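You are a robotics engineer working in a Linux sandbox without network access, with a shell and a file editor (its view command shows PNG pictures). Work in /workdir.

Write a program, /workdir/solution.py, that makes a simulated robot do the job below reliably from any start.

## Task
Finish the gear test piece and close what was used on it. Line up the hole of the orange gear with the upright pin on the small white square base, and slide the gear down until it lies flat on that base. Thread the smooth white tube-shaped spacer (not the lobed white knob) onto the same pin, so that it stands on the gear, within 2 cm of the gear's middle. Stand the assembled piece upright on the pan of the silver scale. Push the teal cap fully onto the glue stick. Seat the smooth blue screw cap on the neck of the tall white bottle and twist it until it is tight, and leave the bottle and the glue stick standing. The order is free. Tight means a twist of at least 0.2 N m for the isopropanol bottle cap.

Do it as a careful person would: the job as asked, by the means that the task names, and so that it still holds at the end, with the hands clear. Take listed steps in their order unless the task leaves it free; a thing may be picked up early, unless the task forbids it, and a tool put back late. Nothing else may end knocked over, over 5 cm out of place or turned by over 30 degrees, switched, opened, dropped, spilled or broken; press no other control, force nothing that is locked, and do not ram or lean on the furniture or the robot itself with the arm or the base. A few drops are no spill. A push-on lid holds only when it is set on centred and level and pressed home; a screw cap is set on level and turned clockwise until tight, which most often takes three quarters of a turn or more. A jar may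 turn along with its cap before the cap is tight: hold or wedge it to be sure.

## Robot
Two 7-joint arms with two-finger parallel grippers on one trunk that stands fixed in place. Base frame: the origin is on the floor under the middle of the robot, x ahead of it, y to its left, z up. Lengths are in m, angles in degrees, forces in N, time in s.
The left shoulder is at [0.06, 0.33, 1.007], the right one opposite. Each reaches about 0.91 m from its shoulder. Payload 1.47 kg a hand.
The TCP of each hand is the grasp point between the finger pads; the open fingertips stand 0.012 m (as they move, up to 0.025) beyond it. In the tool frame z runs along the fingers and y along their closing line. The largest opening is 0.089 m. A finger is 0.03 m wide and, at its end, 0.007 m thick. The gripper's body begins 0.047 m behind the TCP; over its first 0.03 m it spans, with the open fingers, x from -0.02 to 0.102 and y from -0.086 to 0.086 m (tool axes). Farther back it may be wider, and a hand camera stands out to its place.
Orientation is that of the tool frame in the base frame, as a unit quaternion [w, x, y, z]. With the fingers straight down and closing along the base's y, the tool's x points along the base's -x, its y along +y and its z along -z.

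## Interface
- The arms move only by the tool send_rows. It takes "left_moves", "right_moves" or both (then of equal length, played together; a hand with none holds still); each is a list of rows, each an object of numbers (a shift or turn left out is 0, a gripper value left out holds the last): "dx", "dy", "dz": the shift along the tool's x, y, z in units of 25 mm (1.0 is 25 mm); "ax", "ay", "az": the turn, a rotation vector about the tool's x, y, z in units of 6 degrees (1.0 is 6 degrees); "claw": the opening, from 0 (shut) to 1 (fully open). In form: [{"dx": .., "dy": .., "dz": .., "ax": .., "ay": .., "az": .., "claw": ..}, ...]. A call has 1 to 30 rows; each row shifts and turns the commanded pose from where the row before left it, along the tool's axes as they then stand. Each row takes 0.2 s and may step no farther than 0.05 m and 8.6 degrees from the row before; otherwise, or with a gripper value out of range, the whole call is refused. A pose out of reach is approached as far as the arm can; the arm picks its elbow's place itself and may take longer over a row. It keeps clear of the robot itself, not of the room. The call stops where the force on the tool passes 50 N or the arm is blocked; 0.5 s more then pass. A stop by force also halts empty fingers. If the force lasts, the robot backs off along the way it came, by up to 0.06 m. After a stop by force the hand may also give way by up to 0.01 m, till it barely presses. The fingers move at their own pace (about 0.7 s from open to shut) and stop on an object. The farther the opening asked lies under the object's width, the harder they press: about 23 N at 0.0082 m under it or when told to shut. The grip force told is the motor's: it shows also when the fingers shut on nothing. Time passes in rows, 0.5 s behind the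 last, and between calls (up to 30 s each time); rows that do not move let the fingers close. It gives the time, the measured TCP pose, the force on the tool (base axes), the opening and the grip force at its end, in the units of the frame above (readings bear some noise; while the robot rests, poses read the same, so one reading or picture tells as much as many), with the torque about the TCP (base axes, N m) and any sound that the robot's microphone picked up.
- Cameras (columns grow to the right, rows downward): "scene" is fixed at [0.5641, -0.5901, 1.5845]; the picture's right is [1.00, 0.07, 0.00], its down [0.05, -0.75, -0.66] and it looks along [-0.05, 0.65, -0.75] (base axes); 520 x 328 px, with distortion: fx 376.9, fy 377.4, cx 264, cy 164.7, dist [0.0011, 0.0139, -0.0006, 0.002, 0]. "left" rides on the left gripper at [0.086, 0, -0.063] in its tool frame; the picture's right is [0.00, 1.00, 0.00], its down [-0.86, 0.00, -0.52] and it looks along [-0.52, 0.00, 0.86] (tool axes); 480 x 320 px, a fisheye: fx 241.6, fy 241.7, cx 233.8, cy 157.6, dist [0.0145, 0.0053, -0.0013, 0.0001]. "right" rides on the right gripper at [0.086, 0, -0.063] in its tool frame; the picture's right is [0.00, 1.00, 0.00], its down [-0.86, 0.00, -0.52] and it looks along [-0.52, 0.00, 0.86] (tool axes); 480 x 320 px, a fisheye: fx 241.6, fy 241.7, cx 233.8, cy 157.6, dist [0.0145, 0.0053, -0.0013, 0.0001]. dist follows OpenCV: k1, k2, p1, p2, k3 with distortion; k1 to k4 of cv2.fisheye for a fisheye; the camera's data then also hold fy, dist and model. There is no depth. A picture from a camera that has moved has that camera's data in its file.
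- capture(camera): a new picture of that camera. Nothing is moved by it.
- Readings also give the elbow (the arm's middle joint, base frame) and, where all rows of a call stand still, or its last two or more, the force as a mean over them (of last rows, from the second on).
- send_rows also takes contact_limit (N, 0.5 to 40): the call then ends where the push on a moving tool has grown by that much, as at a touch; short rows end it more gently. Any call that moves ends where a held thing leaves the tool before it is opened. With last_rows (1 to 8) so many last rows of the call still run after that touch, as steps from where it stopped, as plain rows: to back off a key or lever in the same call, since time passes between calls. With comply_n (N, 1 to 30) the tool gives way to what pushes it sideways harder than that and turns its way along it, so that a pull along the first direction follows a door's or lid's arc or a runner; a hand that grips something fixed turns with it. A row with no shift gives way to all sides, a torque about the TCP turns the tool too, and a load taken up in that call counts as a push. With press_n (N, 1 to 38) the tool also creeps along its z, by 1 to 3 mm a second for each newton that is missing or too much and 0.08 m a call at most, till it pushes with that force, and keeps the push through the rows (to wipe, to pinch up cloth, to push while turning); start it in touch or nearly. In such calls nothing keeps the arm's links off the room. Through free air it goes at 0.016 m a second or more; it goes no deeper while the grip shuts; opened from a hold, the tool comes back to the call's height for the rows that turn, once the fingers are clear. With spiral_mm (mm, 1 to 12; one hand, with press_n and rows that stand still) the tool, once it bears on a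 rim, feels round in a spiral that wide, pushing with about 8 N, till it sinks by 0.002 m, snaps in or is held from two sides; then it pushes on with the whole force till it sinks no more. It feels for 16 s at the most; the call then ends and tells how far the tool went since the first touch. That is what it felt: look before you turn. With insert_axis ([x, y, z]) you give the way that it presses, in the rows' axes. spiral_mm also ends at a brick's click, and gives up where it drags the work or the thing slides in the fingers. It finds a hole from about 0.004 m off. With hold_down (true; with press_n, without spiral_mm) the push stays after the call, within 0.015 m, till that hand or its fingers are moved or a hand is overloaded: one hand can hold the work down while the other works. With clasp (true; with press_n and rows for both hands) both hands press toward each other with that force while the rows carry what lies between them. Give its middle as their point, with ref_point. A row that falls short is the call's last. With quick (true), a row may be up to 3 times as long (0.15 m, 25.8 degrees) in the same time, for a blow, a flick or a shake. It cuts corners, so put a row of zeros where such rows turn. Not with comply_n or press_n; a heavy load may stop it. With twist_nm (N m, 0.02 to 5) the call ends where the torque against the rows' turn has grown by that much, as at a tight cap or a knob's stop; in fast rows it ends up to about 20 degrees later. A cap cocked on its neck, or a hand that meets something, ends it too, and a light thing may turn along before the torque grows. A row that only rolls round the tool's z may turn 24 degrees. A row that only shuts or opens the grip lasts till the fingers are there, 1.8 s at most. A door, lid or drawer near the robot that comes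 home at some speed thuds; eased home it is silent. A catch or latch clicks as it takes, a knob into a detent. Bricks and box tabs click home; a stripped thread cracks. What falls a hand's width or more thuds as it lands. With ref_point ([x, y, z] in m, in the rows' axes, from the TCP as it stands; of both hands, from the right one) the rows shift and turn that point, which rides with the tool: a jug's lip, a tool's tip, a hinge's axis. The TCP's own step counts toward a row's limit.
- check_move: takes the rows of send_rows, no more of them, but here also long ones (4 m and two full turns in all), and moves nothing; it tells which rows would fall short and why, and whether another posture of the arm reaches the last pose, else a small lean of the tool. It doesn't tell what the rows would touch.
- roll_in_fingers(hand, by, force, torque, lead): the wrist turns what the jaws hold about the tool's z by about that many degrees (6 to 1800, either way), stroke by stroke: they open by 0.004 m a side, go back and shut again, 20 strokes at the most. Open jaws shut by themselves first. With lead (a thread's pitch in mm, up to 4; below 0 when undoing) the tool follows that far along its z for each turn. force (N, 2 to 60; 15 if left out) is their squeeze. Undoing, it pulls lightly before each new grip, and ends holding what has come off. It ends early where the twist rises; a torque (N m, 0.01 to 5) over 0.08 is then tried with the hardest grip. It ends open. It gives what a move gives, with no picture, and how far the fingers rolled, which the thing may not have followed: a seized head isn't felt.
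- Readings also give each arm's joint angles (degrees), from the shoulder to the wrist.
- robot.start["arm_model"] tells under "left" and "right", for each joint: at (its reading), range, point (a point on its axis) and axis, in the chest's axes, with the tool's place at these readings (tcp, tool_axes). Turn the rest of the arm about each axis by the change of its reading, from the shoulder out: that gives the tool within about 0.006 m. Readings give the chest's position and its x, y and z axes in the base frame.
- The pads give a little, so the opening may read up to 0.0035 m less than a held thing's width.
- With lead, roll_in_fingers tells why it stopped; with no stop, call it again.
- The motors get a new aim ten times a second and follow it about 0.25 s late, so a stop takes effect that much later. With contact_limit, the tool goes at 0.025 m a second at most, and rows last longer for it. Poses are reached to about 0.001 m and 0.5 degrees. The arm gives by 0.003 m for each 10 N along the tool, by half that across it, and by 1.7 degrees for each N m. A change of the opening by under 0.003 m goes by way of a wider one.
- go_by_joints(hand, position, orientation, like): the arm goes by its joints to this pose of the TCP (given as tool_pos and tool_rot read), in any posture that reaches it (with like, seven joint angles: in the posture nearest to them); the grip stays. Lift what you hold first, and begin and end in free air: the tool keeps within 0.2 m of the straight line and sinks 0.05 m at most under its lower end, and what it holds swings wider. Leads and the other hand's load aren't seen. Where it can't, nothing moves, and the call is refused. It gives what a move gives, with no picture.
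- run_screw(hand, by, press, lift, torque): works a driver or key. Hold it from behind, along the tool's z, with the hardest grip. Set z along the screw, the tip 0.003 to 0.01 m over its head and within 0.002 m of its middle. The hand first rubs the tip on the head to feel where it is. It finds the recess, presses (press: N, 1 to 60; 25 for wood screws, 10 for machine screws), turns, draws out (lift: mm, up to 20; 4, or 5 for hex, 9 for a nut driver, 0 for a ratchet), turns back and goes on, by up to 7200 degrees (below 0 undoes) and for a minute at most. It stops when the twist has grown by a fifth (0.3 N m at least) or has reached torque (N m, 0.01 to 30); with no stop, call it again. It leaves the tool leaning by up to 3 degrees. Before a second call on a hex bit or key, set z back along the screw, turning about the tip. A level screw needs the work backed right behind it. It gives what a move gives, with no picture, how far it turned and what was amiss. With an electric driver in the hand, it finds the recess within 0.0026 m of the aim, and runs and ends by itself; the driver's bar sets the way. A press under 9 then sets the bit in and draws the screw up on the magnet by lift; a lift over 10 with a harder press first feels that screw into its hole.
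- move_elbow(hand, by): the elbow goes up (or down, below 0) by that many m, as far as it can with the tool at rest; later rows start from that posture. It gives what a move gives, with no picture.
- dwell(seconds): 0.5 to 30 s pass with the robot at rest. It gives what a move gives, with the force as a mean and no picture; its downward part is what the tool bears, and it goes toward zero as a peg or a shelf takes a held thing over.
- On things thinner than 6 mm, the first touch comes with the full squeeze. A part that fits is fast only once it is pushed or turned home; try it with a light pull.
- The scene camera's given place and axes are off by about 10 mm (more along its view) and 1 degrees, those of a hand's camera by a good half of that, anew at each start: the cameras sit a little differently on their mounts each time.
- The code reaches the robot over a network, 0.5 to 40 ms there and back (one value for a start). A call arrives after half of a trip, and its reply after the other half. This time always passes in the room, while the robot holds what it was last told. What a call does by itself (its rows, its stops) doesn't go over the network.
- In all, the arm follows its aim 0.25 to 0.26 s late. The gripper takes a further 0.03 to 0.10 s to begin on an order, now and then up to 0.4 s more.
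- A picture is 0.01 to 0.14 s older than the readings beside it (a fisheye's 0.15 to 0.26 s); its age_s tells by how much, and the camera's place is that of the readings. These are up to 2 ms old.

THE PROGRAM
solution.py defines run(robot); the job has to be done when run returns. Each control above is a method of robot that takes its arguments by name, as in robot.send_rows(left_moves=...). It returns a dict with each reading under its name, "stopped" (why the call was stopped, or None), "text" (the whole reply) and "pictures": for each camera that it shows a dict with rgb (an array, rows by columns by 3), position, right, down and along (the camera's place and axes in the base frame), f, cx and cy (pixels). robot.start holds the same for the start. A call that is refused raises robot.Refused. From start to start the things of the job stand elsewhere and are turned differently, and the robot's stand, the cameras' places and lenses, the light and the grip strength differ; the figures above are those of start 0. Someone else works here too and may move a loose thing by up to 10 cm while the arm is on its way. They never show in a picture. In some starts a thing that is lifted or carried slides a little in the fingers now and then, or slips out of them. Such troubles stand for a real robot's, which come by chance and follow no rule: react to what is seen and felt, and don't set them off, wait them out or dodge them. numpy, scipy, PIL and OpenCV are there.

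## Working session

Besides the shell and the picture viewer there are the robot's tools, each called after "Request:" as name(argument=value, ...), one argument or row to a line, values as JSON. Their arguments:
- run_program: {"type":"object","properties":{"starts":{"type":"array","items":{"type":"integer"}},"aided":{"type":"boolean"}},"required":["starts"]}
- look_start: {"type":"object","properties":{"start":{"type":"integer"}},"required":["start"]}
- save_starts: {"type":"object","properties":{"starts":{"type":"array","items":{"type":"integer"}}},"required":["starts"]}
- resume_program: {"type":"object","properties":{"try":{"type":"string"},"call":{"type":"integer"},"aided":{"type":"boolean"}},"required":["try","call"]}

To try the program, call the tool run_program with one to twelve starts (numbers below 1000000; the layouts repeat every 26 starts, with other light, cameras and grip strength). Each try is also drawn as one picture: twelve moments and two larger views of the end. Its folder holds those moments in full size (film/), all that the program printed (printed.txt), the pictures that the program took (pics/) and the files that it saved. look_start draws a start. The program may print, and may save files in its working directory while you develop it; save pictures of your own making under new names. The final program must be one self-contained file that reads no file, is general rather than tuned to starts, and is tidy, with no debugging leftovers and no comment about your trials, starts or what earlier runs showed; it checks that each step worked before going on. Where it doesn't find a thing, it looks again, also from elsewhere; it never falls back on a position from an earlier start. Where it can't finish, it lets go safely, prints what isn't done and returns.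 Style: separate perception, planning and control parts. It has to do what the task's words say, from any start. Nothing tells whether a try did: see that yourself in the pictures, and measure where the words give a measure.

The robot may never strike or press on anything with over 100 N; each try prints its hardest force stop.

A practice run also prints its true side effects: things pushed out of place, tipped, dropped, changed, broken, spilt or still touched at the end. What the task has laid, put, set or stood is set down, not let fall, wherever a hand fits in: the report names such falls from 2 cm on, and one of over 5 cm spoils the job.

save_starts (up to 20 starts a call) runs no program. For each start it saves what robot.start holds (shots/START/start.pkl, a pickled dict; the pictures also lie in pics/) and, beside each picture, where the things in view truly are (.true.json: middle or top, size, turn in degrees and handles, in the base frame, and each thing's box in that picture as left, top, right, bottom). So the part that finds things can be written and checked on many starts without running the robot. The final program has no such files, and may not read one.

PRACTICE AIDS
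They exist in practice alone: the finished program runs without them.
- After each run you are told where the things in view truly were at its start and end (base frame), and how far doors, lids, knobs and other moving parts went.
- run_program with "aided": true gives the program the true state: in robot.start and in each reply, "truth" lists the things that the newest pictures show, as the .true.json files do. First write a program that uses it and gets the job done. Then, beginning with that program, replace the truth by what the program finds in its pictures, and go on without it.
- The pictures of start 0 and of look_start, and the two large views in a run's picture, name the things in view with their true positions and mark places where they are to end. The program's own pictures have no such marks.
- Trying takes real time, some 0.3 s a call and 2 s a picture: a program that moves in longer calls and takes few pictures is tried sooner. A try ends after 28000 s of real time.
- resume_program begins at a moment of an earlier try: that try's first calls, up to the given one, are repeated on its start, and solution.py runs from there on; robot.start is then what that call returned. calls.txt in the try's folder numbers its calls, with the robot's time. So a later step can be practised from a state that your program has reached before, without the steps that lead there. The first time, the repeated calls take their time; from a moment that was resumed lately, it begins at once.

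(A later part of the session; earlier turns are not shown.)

```bash
cd /workdir; wc -l src/*.py; cat dev/build.sh; cat src/p0_head.py
```

```text
   20 src/dev_fault.py
   58 src/dev_wrap.py
  169 src/p0_head.py
  633 src/p1_see.py
   29 src/p1_stub.py
  284 src/p2_plan.py
  146 src/p3_ctrl.py
  543 src/p4_job.py
 1882 total
#!/bin/sh
cd /workdir/src
if [ "$1" = final ]; then cat p0_head.py p1_see.py p2_plan.py p3_ctrl.py p4_job.py > ../solution.py
else cat p0_head.py p1_see.py p2_plan.py p3_ctrl.py p4_job.py dev_wrap.py > ../solution.py; fi
python -c "import ast;ast.parse(open('/workdir/solution.py').read())"; python -m pyflakes ../solution.py 2>/dev/null; wc -l ../solution.py
"""Finish the gear test piece, stand it on the scale, cap the glue stick and the bottle.

Perception finds the things in the hand cameras' pictures, planning chooses hands, grasps
and routes, control moves the arms, and the job strings the checked steps together.
Lengths are in m, angles in degrees, forces in N.
"""
from dataclasses import dataclass, replace
from functools import cached_property, lru_cache, partial
from itertools import combinations, product

import cv2
import numpy as np
from scipy import ndimage
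from scipy.optimize import least_squares
from scipy.spatial.transform import Rotation

# --------------------------------------------------------------------------------------
# Common ground: the things of the job and a little geometry
# --------------------------------------------------------------------------------------

HANDS = ("left", "right")
UP = np.array([0.0, 0.0, 1.0])
NOMINAL_BENCH_HEIGHT = 0.76
FULL_OPENING = 0.089


@dataclass(frozen=True)
class Shape:
    """A thing's size, and how wide it is and how far above its foot the fingers take it."""
    radius: float
    height: float
    grip_width: float = 0.0
    grip_above: float = 0.0


SHAPES = {
    "gear": Shape(0.027, 0.016, 0.053, 0.003),
    "spacer": Shape(0.015, 0.025, 0.030, 0.006),
    "axle": Shape(0.042, 0.045, 0.060, 0.0012),
    "glue cap": Shape(0.0125, 0.028, 0.025, 0.008),
    "glue stick": Shape(0.0125, 0.087, 0.025, 0.040),
    "bottle cap": Shape(0.017, 0.016, 0.034, 0.003),
    "bottle": Shape(0.035, 0.183, 0.029, 0.168),
    "scale": Shape(0.139, 0.018),
}
BASE_SIDE, BASE_HEIGHT = 0.060, 0.007
SCALE_SIDES, SCALE_CORNER = (0.22, 0.17), 0.025
RECTANGLES = {"axle": (BASE_SIDE, BASE_SIDE), "scale": SCALE_SIDES}

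# Each part's carrier, and the height of the part's foot over the carrier's when it is home.
SEATS = {
    "gear": ("axle", BASE_HEIGHT),
    "spacer": ("axle", BASE_HEIGHT + SHAPES["gear"].height),
    "glue cap": ("glue stick", 0.068),
    "bottle cap": ("bottle", 0.172),
}

# How the spacer may come to rest after a slip, as its lean and the height of its middle:
# loose, or on the pin while the piece leans on the scale's rim.
LYING = 90.0
LOOSE_ATTITUDES = ((LYING, 0.015), (15.0, 0.016), (30.0, 0.018), (45.0, 0.0195), (0.0, 0.0355))
PINNED_ATTITUDES = ((15.0, 0.043), (23.0, 0.046), (31.0, 0.048))


class Trouble(Exception):
    """A step did not go as planned and may be tried again."""


@dataclass(frozen=True)
class Place:
    """Where a thing stands: the middle of its foot, and its turn about the vertical."""
    foot: np.ndarray
    yaw: float = 0.0


@dataclass(frozen=True)
class Askew:
    """The spacer out of its upright stand: its middle, and whither and how far its top leans."""
    middle: np.ndarray
    yaw: float
    lean: float


@dataclass(frozen=True)
class Pose:
    """A tool pose with level jaws: fingers down, turned by yaw, tilted towards the camera."""
    point: np.ndarray
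    yaw: float
    tilt: float = 0.0

    @cached_property
    def axes(self):
        return Rotation.from_euler("ZY", [self.yaw, 180.0 + self.tilt], degrees=True).as_matrix()

    def shifted(self, shift):
        return replace(self, point=self.point + shift)

    def at_height(self, height):
        return self.shifted(UP * (height - self.point[2]))

    def towards(self, other, share):
        return Pose(self.point + share * (other.point - self.point),
                    self.yaw + share * (other.yaw - self.yaw),
                    self.tilt + share * (other.tilt - self.tilt))


@dataclass(frozen=True)
class Load:
    """What a hand holds: its foot in the tool frame, and the tool's tilt and yaw against it.

    Where the camera first saw the foot is kept too, so that a later slide can be told.
    """
    name: str
    foot: np.ndarray
    tilt: float = 0.0
    turn: float = 0.0
    seen: np.ndarray = None

    @classmethod
    def taken(cls, name, place, grasp):
        return cls(name, (place.foot - grasp.point) @ grasp.axes, grasp.tilt, place.yaw - grasp.yaw)

    def pose_for(self, foot, yaw):
        pose = Pose(foot, yaw, self.tilt)
        return pose.shifted(-pose.axes @ self.foot)

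    def place_at(self, pose):
        return Place(pose.point + pose.axes @ self.foot, pose.yaw + self.turn)

    @property
    def below(self):
        return self.pose_for(np.zeros(3), 0.0).point[2]

    @property
    def points(self):
        return self.foot + circle(SHAPES[self.name].radius, 12) @ Pose(UP, 0.0, self.tilt).axes


def unit(vectors):
    return vectors / np.maximum(np.linalg.norm(vectors, axis=-1, keepdims=True), 1e-12)


def heading(angle):
    """The level unit vectors at these angles from the base's x."""
    angle = np.radians(angle)
    return np.stack([np.cos(angle), np.sin(angle), np.zeros_like(angle)], -1)


def circle(radius, count=36):
    return radius * heading(np.arange(count) * 360.0 / count)


def yaw_turn(yaw):
    return Rotation.from_euler("z", yaw, degrees=True).as_matrix()


def level_distance(a, b):
    return np.linalg.norm((a - b)[..., :2], axis=-1)


def other_hand(hand):
    return HANDS[1 - HANDS.index(hand)]


def fingertip_length(opening):
    """How far the fingertips stand beyond the TCP; they swing forward as they shut."""
    return np.sqrt(0.055 ** 2 - (opening / 2 - 0.009) ** 2) - 0.0298
```

```bash
cd /workdir; cat src/p4_job.py
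```

```text
# --------------------------------------------------------------------------------------
# Skills: looking for things, going to them, picking them up and putting them down
# --------------------------------------------------------------------------------------

FREE_STEP, CARRY_STEP = 0.035, 0.018
SEARCH_RADIUS = 0.2

# A move that is to end at a touch aims this far beyond it.
OVERSHOOT = 0.01

# The fingers are asked to stop wider than the gear, so that a base that slips from them
# does not leave them closed on the parts above it.
BASE_GRIP = 0.0555


class Skills:
    def __init__(self, robot):
        self.start = robot.start
        self.arms = Arms(robot)
        self.cameras = Cameras()
        self.scene = self.planner = None
        self.loads = dict.fromkeys(HANDS)
        self.doubtful = set(SHAPES)

    # ---- looking ----

    def view(self, hand):
        return self.cameras.view(hand, self.arms.picture(hand), self.arms.opening(hand))

    def tour(self, ahead):
        views = []
        for poses in zip(*(survey_poses(hand, ahead) for hand in HANDS)):
            self.arms.move({hand: [pose] for hand, pose in zip(HANDS, poses)})
            views += [self.view(hand) for hand in HANDS]
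        return views

    def survey(self):
        """Calibrate the cameras and find all things, with a second round for any not found."""
        views = [self.cameras.view(hand, self.start["pictures"][hand], FULL_OPENING) for hand in HANDS]
        views += self.tour(0.0)
        scene = Scene(self.cameras.calibrate(views))
        names = sorted(SHAPES, key=lambda name: name != "scale")
        missing = [name for name in names if not scene.recognise(name, views)]
        if missing:
            views += self.tour(-0.06)
            missing = [name for name in missing if not scene.recognise(name, views)]
        scene.bench = Bench(scene, views)
        self.scene, self.planner, self.doubtful = scene, Planner(scene), set(missing)

    def observe(self, hand, name):
        """Measure the thing from where the hand is; returns the view, or None if it has gone."""
        view, load = self.view(hand), self.loads[hand]
        covers = [solid(load.name, load.place_at(self.arms.pose(hand)).foot)] if load else []
        place, quality = self.scene.locate(name, view, covers)
        if quality < GOOD_FIT:
            return None
        self.scene.move(name, place)
        return view

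    def expect(self, hand, name, tolerance=0.004):
        """See that the thing stands where it is thought to."""
        place, quality = self.scene.locate(name, self.view(hand))
        if quality < FAIR_FIT or level_distance(place.foot, self.scene.places[name].foot) > tolerance:
            self.doubtful.add(name)
            raise Trouble(f"the {name} is not where it should be")

    def search(self, name):
        """Look for the thing from three sides of its last place, and then all over the bench."""
        self.doubtful.add(name)
        if not (name in self.scene.places and self.search_nearby(name)):
            self.unload()
            for hand in HANDS:
                self.park(hand)
            if not self.scene.recognise(name, self.tour(0.02)):
                raise Trouble(f"the {name} is nowhere to be seen")
        self.doubtful -= set(self.scene.pile(name))

    def search_nearby(self, name):
        foot, views = self.scene.places[name].foot, []
        hand = max(nearest_first(foot), key=lambda hand: bool(self.loads[hand]))
        self.park(other_hand(hand))
        height = max(self.scene.height + 0.18, self.scene.top(name) + 0.09)
        area = area_around(foot, SEARCH_RADIUS)
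        for pose in search_poses(hand, np.array([*foot[:2], height])):
            self.travel(hand, self.planner.lifted_clear(pose, self.loads[hand]))
            views.append(self.view(hand))
            if len(views) > 1 and self.scene.recognise(name, views, area):
                return True
        if "spacer" in self.scene.pile(name):
            pinned = self.scene.seated("spacer")
            spacer = self.scene.find_askew(views, area, PINNED_ATTITUDES if pinned else LOOSE_ATTITUDES)
            if spacer and pinned:
                self.draw_from_scale(spacer.middle)
            elif spacer:
                self.stand_up(spacer)
        return False

    # ---- moving ----

    def nearest_hands(self, name):
        foot = self.scene.places[name].foot
        return sorted(HANDS, key=lambda hand: level_distance(self.arms.pose(hand).point, foot))

    def holding(self, hand):
        return self.arms.holds(hand, SHAPES[self.loads[hand].name].grip_width)

    def go(self, hand, route):
        """Follow the waypoints, more slowly with a load, and see that the load is still held."""
        load = self.loads[hand]
        self.arms.move({hand: route}, CARRY_STEP if load else FREE_STEP)
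        if load and not self.holding(hand):
            raise Trouble(f"the {load.name} slipped from the fingers")

    def travel(self, hand, goal):
        load = self.loads[hand]
        level = goal.point[2] if load else self.scene.height + 0.135
        self.go(hand, self.planner.route(hand, self.arms.pose(hand), goal, self.arms.opening(hand),
                                         load, level))

    def park(self, hand):
        if np.linalg.norm(self.arms.pose(hand).point - parking_pose(hand).point) > 0.02:
            self.travel(hand, parking_pose(hand))

    def rise(self, hand, height):
        pose = self.arms.pose(hand)
        if pose.point[2] < height:
            self.arms.play({hand: self.arms.rows(hand, [pose.at_height(height)], CARRY_STEP)})

    def untangle(self):
        """Take an arm that is in an awkward posture high over the bench and out of it."""
        for hand in filter(self.arms.is_tangled, HANDS):
            self.rise(hand, parking_pose(hand).point[2])
            self.arms.swing_to(hand, parking_pose(hand))

    def approach(self, hand, name, plan):
        """Go and look at the thing until it is where the plan expects; returns pose and view."""
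        for _ in range(4):
            poses, expected = plan(), self.scene.places[name].foot
            if not poses:
                raise Trouble(f"the {hand} hand cannot get at the {name}")
            self.travel(hand, poses[1])
            view = self.observe(hand, name)
            if view is None:
                self.scene.refuted[name].append(expected)
                self.search(name)
            elif level_distance(self.scene.places[name].foot, expected) < 0.006:
                return poses[0], view
        raise Trouble(f"the {name} is not where it was seen")

    def confirm(self, hand, name):
        """Step back and see that the thing stands where it was put, by the top of its pile."""
        uppermost = self.scene.pile(name)[-1]
        below = fingertip_length(self.arms.opening(hand))
        look = look_pose(self.arms.pose(hand), self.scene.top(uppermost), below)
        self.arms.play({hand: self.arms.rows(hand, [look])})
        self.expect(hand, uppermost, 0.008)

    # ---- picking up and putting down ----

    def pick(self, hand, name, tilt=0.0, wanted_spin=180.0):
        self.park(other_hand(hand))
        self.arms.set_opening(hand, wide_opening(name))
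        grasp, _ = self.approach(hand, name, lambda: self.planner.grasp(hand, name, tilt, wanted_spin))
        self.grip(hand, name, grasp)
        if name in SEATS:
            self.loads[hand] = measure_load(self.loads[hand], self.view(hand))

    def grip(self, hand, name, planned):
        """From the look pose, go down on the thing and shut the fingers on it."""
        arms, scene = self.arms, self.scene
        place, yaw = scene.places[name], planned.yaw
        if name == "axle":
            yaw += (place.yaw - yaw + 45) % 90 - 45
        grasp = grasp_pose(name, place.foot, yaw, planned.tilt).at_height(planned.point[2])
        hover = grasp.at_height(max(map(scene.top, scene.pile(name))) + 0.03)
        self.go(hand, [grasp.at_height(arms.pose(hand).point[2]), hover])
        self.expect(hand, name)
        if name == "axle":
            grasp = self.feel_for_ground(hand, grasp)
        elif arms.feel_towards(hand, grasp) and arms.height_over(hand, grasp) > 0.003:
            raise Trouble(f"the fingers met something at the {name}")
        arms.settle(hand, grasp)
        arms.set_opening(hand, BASE_GRIP if name == "axle" else 0.0)
        if not arms.holds(hand, SHAPES[name].grip_width):
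            arms.set_opening(hand, wide_opening(name))
            raise Trouble(f"the fingers missed the {name}")
        load = Load.taken(name, place, arms.pose(hand))
        self.loads[hand] = replace(load, foot=load.foot * [1, 0, 1])
        scene.carried = set(scene.pile(name))

    def feel_for_ground(self, hand, grasp):
        """The grasp at which the shut fingertips just clear the ground beside the thin base."""
        swing = fingertip_length(BASE_SIDE) - fingertip_length(self.arms.opening(hand))
        touch = grasp.shifted(swing * grasp.axes[:, 2])
        self.go(hand, [grasp.shifted(UP * 0.012)])
        touched = self.arms.feel_towards(hand, touch.shifted(-UP * OVERSHOOT))
        if not touched or self.arms.height_over(hand, touch) > 0.003:
            raise Trouble("the fingers did not find the ground beside the axle")
        return grasp.shifted(UP * (self.arms.height_over(hand, touch) + 0.0005))

    def release(self, hand, foot):
        """Open the fingers, note where the load now stands and lift the hand clear of it."""
        load, pose = self.loads[hand], self.arms.pose(hand)
        self.arms.set_opening(hand, wide_opening(load.name))
        self.loads[hand], self.scene.carried = None, set()
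        self.scene.move(load.name, Place(foot, load.place_at(pose).yaw))
        self.rise(hand, max(map(self.scene.top, self.scene.pile(load.name))) + 0.035)

    def ground_under_load(self, hand):
        return self.scene.ground(self.loads[hand].place_at(self.arms.pose(hand)).foot)

    def set_down(self, hand, pose):
        """Lower the load until the ground bears it, let go, and see that it stands."""
        name = self.loads[hand].name
        self.go(hand, [pose.at_height(self.arms.pose(hand).point[2]), pose.shifted(UP * 0.012)])
        touched = self.arms.feel_towards(hand, pose.shifted(-UP * OVERSHOOT))
        if not touched or self.arms.height_over(hand, pose) > 0.008:
            raise Trouble(f"the {name} did not come down on the ground")
        self.release(hand, self.ground_under_load(hand))
        self.confirm(hand, name)

    def put_aside(self, hand, hands, above=CARRY_ABOVE):
        """Put the load down on the nearest roomy spot that these hands reach."""
        load = self.loads[hand]
        spot = self.planner.free_spot(load.name, self.ground_under_load(hand), hands)
        plan = self.planner.delivery(hand, load, spot, spot[2])
        if not plan:
            raise Trouble(f"there is no room to put the {load.name} down")
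        self.travel(hand, plan[0].shifted(UP * above))
        self.set_down(hand, plan[0])

    def unload(self):
        for hand in HANDS:
            if self.loads[hand]:
                self.put_aside(hand, [hand])

    def pinch_spacer(self, plan):
        """Take the spacer with the nearest hand that has a plan; returns the hand and its plan."""
        arms = self.arms
        self.unload()
        plans = {hand: plan(hand) for hand in self.nearest_hands("spacer")}
        hand = next((hand for hand in plans if plans[hand]), None)
        if not hand:
            raise Trouble("no hand can get at the spacer")
        grasp = plans[hand][0]
        self.park(other_hand(hand))
        arms.set_opening(hand, wide_opening("spacer"))
        self.travel(hand, grasp.shifted(UP * 0.05))
        if not arms.feel_towards(hand, grasp) or arms.height_over(hand, grasp) < 0.005:
            arms.set_opening(hand, 0.0)
        if not arms.holds(hand, SHAPES["spacer"].grip_width):
            arms.set_opening(hand, wide_opening("spacer"))
            raise Trouble("the fingers missed the spacer")
        return hand, plans[hand]

    def stand_up(self, spacer):
        """Set a spacer that leans or lies upright on a free spot."""
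        self.scene.places["spacer"] = Place(spacer.middle - UP * SHAPES["spacer"].height / 2)
        hand, (grasp, load) = self.pinch_spacer(partial(self.planner.righting, spacer=spacer))
        self.loads[hand], self.scene.carried = load, {"spacer"}
        self.put_aside(hand, HANDS, 0.04)
        raise Trouble("the spacer had to be stood up")

    def draw_from_scale(self, middle):
        """Free a piece that leans on the scale or stands too near it, by the spacer at this point."""
        self.doubtful.add("axle")
        self.scene.move("axle", Place(self.scene.ground(middle)))
        hand, (grasp, end) = self.pinch_spacer(partial(self.planner.drag, middle=middle))
        self.arms.feel_towards(hand, end)
        self.arms.set_opening(hand, wide_opening("spacer"))
        self.rise(hand, grasp.point[2] + 0.05)
        raise Trouble("the piece had to be drawn away from the scale")

    def relocate(self, name):
        """Move the thing to where both hands reach it, and first the bottle if it is in the way."""
        self.unload()
        places = self.scene.places
        choice = self.planner.one_handed(name, lambda hand, load: True, TILTS)
        if choice:
            self.pick(choice[0], name, choice[1])
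            self.put_aside(choice[0], HANDS)
        elif (name == "axle" and self.scene.seated("spacer")
              and 0.0 < self.scene.beside("scale", places["axle"].foot) < DRAG_GAP - 0.02):
            self.draw_from_scale(places["spacer"].foot + UP * SHAPES["spacer"].height / 2)
        elif (name != "bottle" and "bottle" in places
              and level_distance(places["bottle"].foot, places[name].foot) < ELBOW_ROOM["bottle"]):
            self.relocate("bottle")
        else:
            raise Trouble(f"no hand can get at the {name}")

    def fetch(self, name, deliver, tilts=(0.0,)):
        """Get the thing into a hand that can deliver it, moving it nearer first if need be."""
        for hand, load in self.loads.items():
            if load and load.name == name and deliver(hand, load):
                return hand
        self.unload()
        for _ in range(3):
            choice = self.planner.one_handed(name, deliver, tilts)
            if choice:
                self.pick(choice[0], name, choice[1])
                return choice[0]
            self.relocate(name)
        raise Trouble(f"no hand can deliver the {name}")

    def note_lost_loads(self):
        for hand, load in self.loads.items():
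            if load and not self.holding(hand):
                self.doubtful.add(load.name)
                self.release(hand, self.ground_under_load(hand))


# --------------------------------------------------------------------------------------
# The job: every step is looked at beforehand, checked afterwards and tried again if need be
# --------------------------------------------------------------------------------------

ATTEMPTS = 8
PECKS = [np.zeros(3), *circle(0.0012, 4), *circle(0.0021, 8)[1::2], *circle(0.0025, 4)]
SLIDE_PUSH, GLUE_CAP_PUSH = 5.0, 11.0
TIGHT_TWIST = 0.3
THREAD_START, FULL_SPIN = 100.0, 300.0


class Job(Skills):
    def __init__(self, robot):
        super().__init__(robot)
        self.holder = None

    # ---- putting a part on its carrier ----

    def bring_over_carrier(self, part, usable=lambda hand: True):
        """Fetch the part and line it up; returns the hand and the pose at which it will be home."""
        def deliver(hand, load):
            return self.planner.seating(hand, load) and usable(hand)

        carrier, nominal = SEATS[part][0], Load.taken(part, Place(UP), grasp_pose(part, UP, 0.0))
        if not any(deliver(hand, nominal) for hand in HANDS):
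            self.relocate(carrier)
        hand = self.fetch(part, deliver)
        pose, view = self.approach(hand, carrier, lambda: self.planner.seating(hand, self.loads[hand]))
        self.loads[hand] = measure_load(self.loads[hand], view)
        home = self.loads[hand].pose_for(self.scene.seat(part), pose.yaw)
        self.go(hand, [home.at_height(self.arms.pose(hand).point[2]), self.over_rim(part, home)])
        self.loads[hand] = measure_load(self.loads[hand], self.view(hand))
        return hand, self.loads[hand].pose_for(self.scene.seat(part), pose.yaw)

    @staticmethod
    def over_rim(part, home):
        carrier, height = SEATS[part]
        return home.shifted(UP * (SHAPES[carrier].height - height + 0.005))

    def lower_home(self, hand, home, slack):
        """Feel the load down its carrier, trying again close by wherever it sticks."""
        arms, part = self.arms, self.loads[hand].name
        for peck in PECKS:
            aim = home.shifted(peck)
            arms.settle(hand, self.over_rim(part, aim))
            if not arms.feel_towards(hand, aim.shifted(-UP * OVERSHOOT)):
                self.doubtful.add(SEATS[part][0])
                raise Trouble(f"there is nothing under the {part}")
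            inside = arms.height_over(hand, self.over_rim(part, home)) < -0.009
            if inside and arms.height_over(hand, home) > slack:
                arms.press(hand, SLIDE_PUSH)
            if not self.holding(hand):
                raise Trouble(f"the {part} slipped from the fingers")
            if arms.height_over(hand, home) <= slack:
                return
            self.go(hand, [arms.pose(hand).at_height(self.over_rim(part, home).point[2])])
        self.unload()
        raise Trouble(f"the {part} does not go onto the {SEATS[part][0]}")

    def leave_seated(self, hand):
        part = self.loads[hand].name
        self.release(hand, self.scene.seat(part))
        self.confirm(hand, part)

    # ---- the test piece ----

    def finish_piece(self):
        scene = self.scene
        for part in ("gear", "spacer"):
            if not scene.seated(part):
                hand, home = self.bring_over_carrier(part)
                self.lower_home(hand, home, 0.0035)
                self.leave_seated(hand)
        if scene.carried or level_distance(scene.places["axle"].foot, scene.places["scale"].foot) > 0.025:
            hand = self.fetch("axle", self.planner.weighing, TILTS)
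            pose, _ = self.approach(hand, "scale", lambda: self.planner.weighing(hand, self.loads[hand]))
            self.set_down(hand, pose)
        for part in ("gear", "spacer"):
            if not scene.seated(part):
                raise Trouble(f"the {part} has come off the pin")

    # ---- the glue stick ----

    def take_seated(self, part, hands, wanted_spin=180.0):
        for hand in hands:
            if self.planner.grasp(hand, part, 0.0, wanted_spin):
                self.pick(hand, part, 0.0, wanted_spin)
                return hand
        raise Trouble(f"no hand can get at the {part}")

    def cap_glue_stick(self):
        arms = self.arms
        if self.scene.seated("glue cap"):
            hand = self.take_seated("glue cap", self.nearest_hands("glue stick"))
            home = arms.pose(hand)
        else:
            hand, home = self.bring_over_carrier("glue cap")
            self.lower_home(hand, home, 0.005)
        arms.press(hand, SLIDE_PUSH)
        snapped = arms.press(hand, GLUE_CAP_PUSH) or arms.press(hand, 1.6 * GLUE_CAP_PUSH)
        if not snapped and arms.height_over(hand, home) > 0.002:
            raise Trouble("the glue cap did not go home")
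        self.leave_seated(hand)

    # ---- the bottle ----

    def hold_bottle(self, hand):
        """Take the bottle's body from the side, while the other hand's camera watches its cap."""
        arms = self.arms
        arms.set_opening(hand, FULL_OPENING)
        for hold, run_in in self.planner.holds(hand):
            above = run_in.shifted(-0.03 * heading(hold.yaw)).at_height(hold.point[2] + 0.08)
            route = [above.at_height(above.point[2] + 0.05), above, run_in]
            if arms.can_follow(hand, route + [hold]):
                break
        else:
            raise Trouble("no hand can hold the bottle")
        self.holder = (hand, route[::-1])
        arms.move({hand: route})
        self.expect(other_hand(hand), "bottle cap")
        if arms.feel_towards(hand, hold) and level_distance(arms.pose(hand).point, hold.point) > 0.004:
            raise Trouble("the fingers met the bottle")
        arms.set_opening(hand, 0.0)
        if not arms.holds(hand, 2 * SHAPES["bottle"].radius):
            raise Trouble("the fingers missed the bottle")

    def free_bottle(self):
        if self.holder:
            (hand, route), self.holder = self.holder, None
            self.arms.set_opening(hand, FULL_OPENING)
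            self.arms.move({hand: route + [parking_pose(hand)]}, 0.025)

    def turn_cap(self, hand, angle):
        """Turn clockwise about the bottle's axis, pressing lightly; returns whether it got hard."""
        start, axis = self.arms.pose(hand), self.scene.places["bottle"].foot
        angle = min(angle, spin(hand, start) - SPIN_RANGE[0])
        route = [Pose(axis + yaw_turn(-turn) @ (start.point - axis), start.yaw - turn)
                 for turn in np.arange(7.0, angle, 7.0)]
        return bool(route and self.arms.play({hand: self.arms.rows(hand, route)},
                                             press_n=SLIDE_PUSH, twist_nm=TIGHT_TWIST))

    def bears_twist(self, hand):
        """Wind on a little at a time; returns whether the cap holds well over the twist asked."""
        for _ in range(8):
            self.arms.wind(hand, 0.5)
            if self.arms.twist(hand) > TIGHT_TWIST:
                return True
        return False

    def cap_bottle(self):
        def usable(hand):
            return self.planner.holds(other_hand(hand))

        def plan(hand):
            return self.planner.grasp(hand, "bottle cap", 0.0, FULL_SPIN)

        if not self.scene.seated("bottle cap"):
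            hand, home = self.bring_over_carrier("bottle cap", usable)
            self.lower_home(hand, home, 0.005)
            self.turn_cap(hand, THREAD_START)
            self.leave_seated(hand)
        hands = [hand for hand in self.nearest_hands("bottle") if plan(hand) and usable(hand)]
        if not hands:
            self.relocate("bottle")
            raise Trouble("the bottle had to be moved to be held")
        hand = hands[0]
        self.park(other_hand(hand))
        self.arms.set_opening(hand, wide_opening("bottle cap"))
        for _ in range(4):
            if not self.holder:
                self.approach(hand, "bottle cap", lambda: plan(hand))
                self.hold_bottle(other_hand(hand))
            self.grip(hand, "bottle cap", self.approach(hand, "bottle cap", lambda: plan(hand))[0])
            tight = self.turn_cap(hand, 360.0) and self.bears_twist(hand)
            self.release(hand, self.scene.seat("bottle cap"))
            if tight:
                self.free_bottle()
                return self.confirm(hand, "bottle cap")
        raise Trouble("the bottle cap does not get tight")

    # ---- the whole ----

    def recover(self):
        """Let go of what stands by itself, and take note of anything that has been lost."""
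        for hand, load in self.loads.items():
            if load and self.scene.seated(load.name):
                self.release(hand, self.scene.seat(load.name))
        self.free_bottle()
        self.note_lost_loads()
        self.untangle()

    def attempt(self, step, things):
        """Try a step until it works; after repeated trouble all its things are sought anew."""
        for count in range(ATTEMPTS):
            try:
                self.recover()
                if count and count % 3 == 0:
                    self.doubtful |= set(things)
                for name in things:
                    if name in self.doubtful and name not in self.scene.carried:
                        self.search(name)
                step()
                return True
            except Trouble as trouble:
                print(f"Trouble: {trouble}")
        return False

    def withdraw(self):
        """Put down whatever is still held and take both hands out of the way."""
        for action in (self.recover, self.unload, *(partial(self.park, hand) for hand in HANDS)):
            try:
                action()
            except Trouble as trouble:
                print(f"Trouble: {trouble}")

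    def run(self):
        steps = (("the test piece, assembled and on the scale", self.finish_piece,
                  ("scale", "axle", "gear", "spacer")),
                 ("the cap on the glue stick", self.cap_glue_stick, ("glue cap", "glue stick")),
                 ("the cap tight on the bottle", self.cap_bottle, ("bottle cap", "bottle")))
        try:
            self.survey()
        except Trouble as trouble:
            print(f"Nothing is done, as the bench could not be surveyed: {trouble}")
            return
        for title, step, things in steps:
            print(f"{'Done' if self.attempt(step, things) else 'Not done'}: {title}")
        self.withdraw()


def run(robot):
    Job(robot).run()
```

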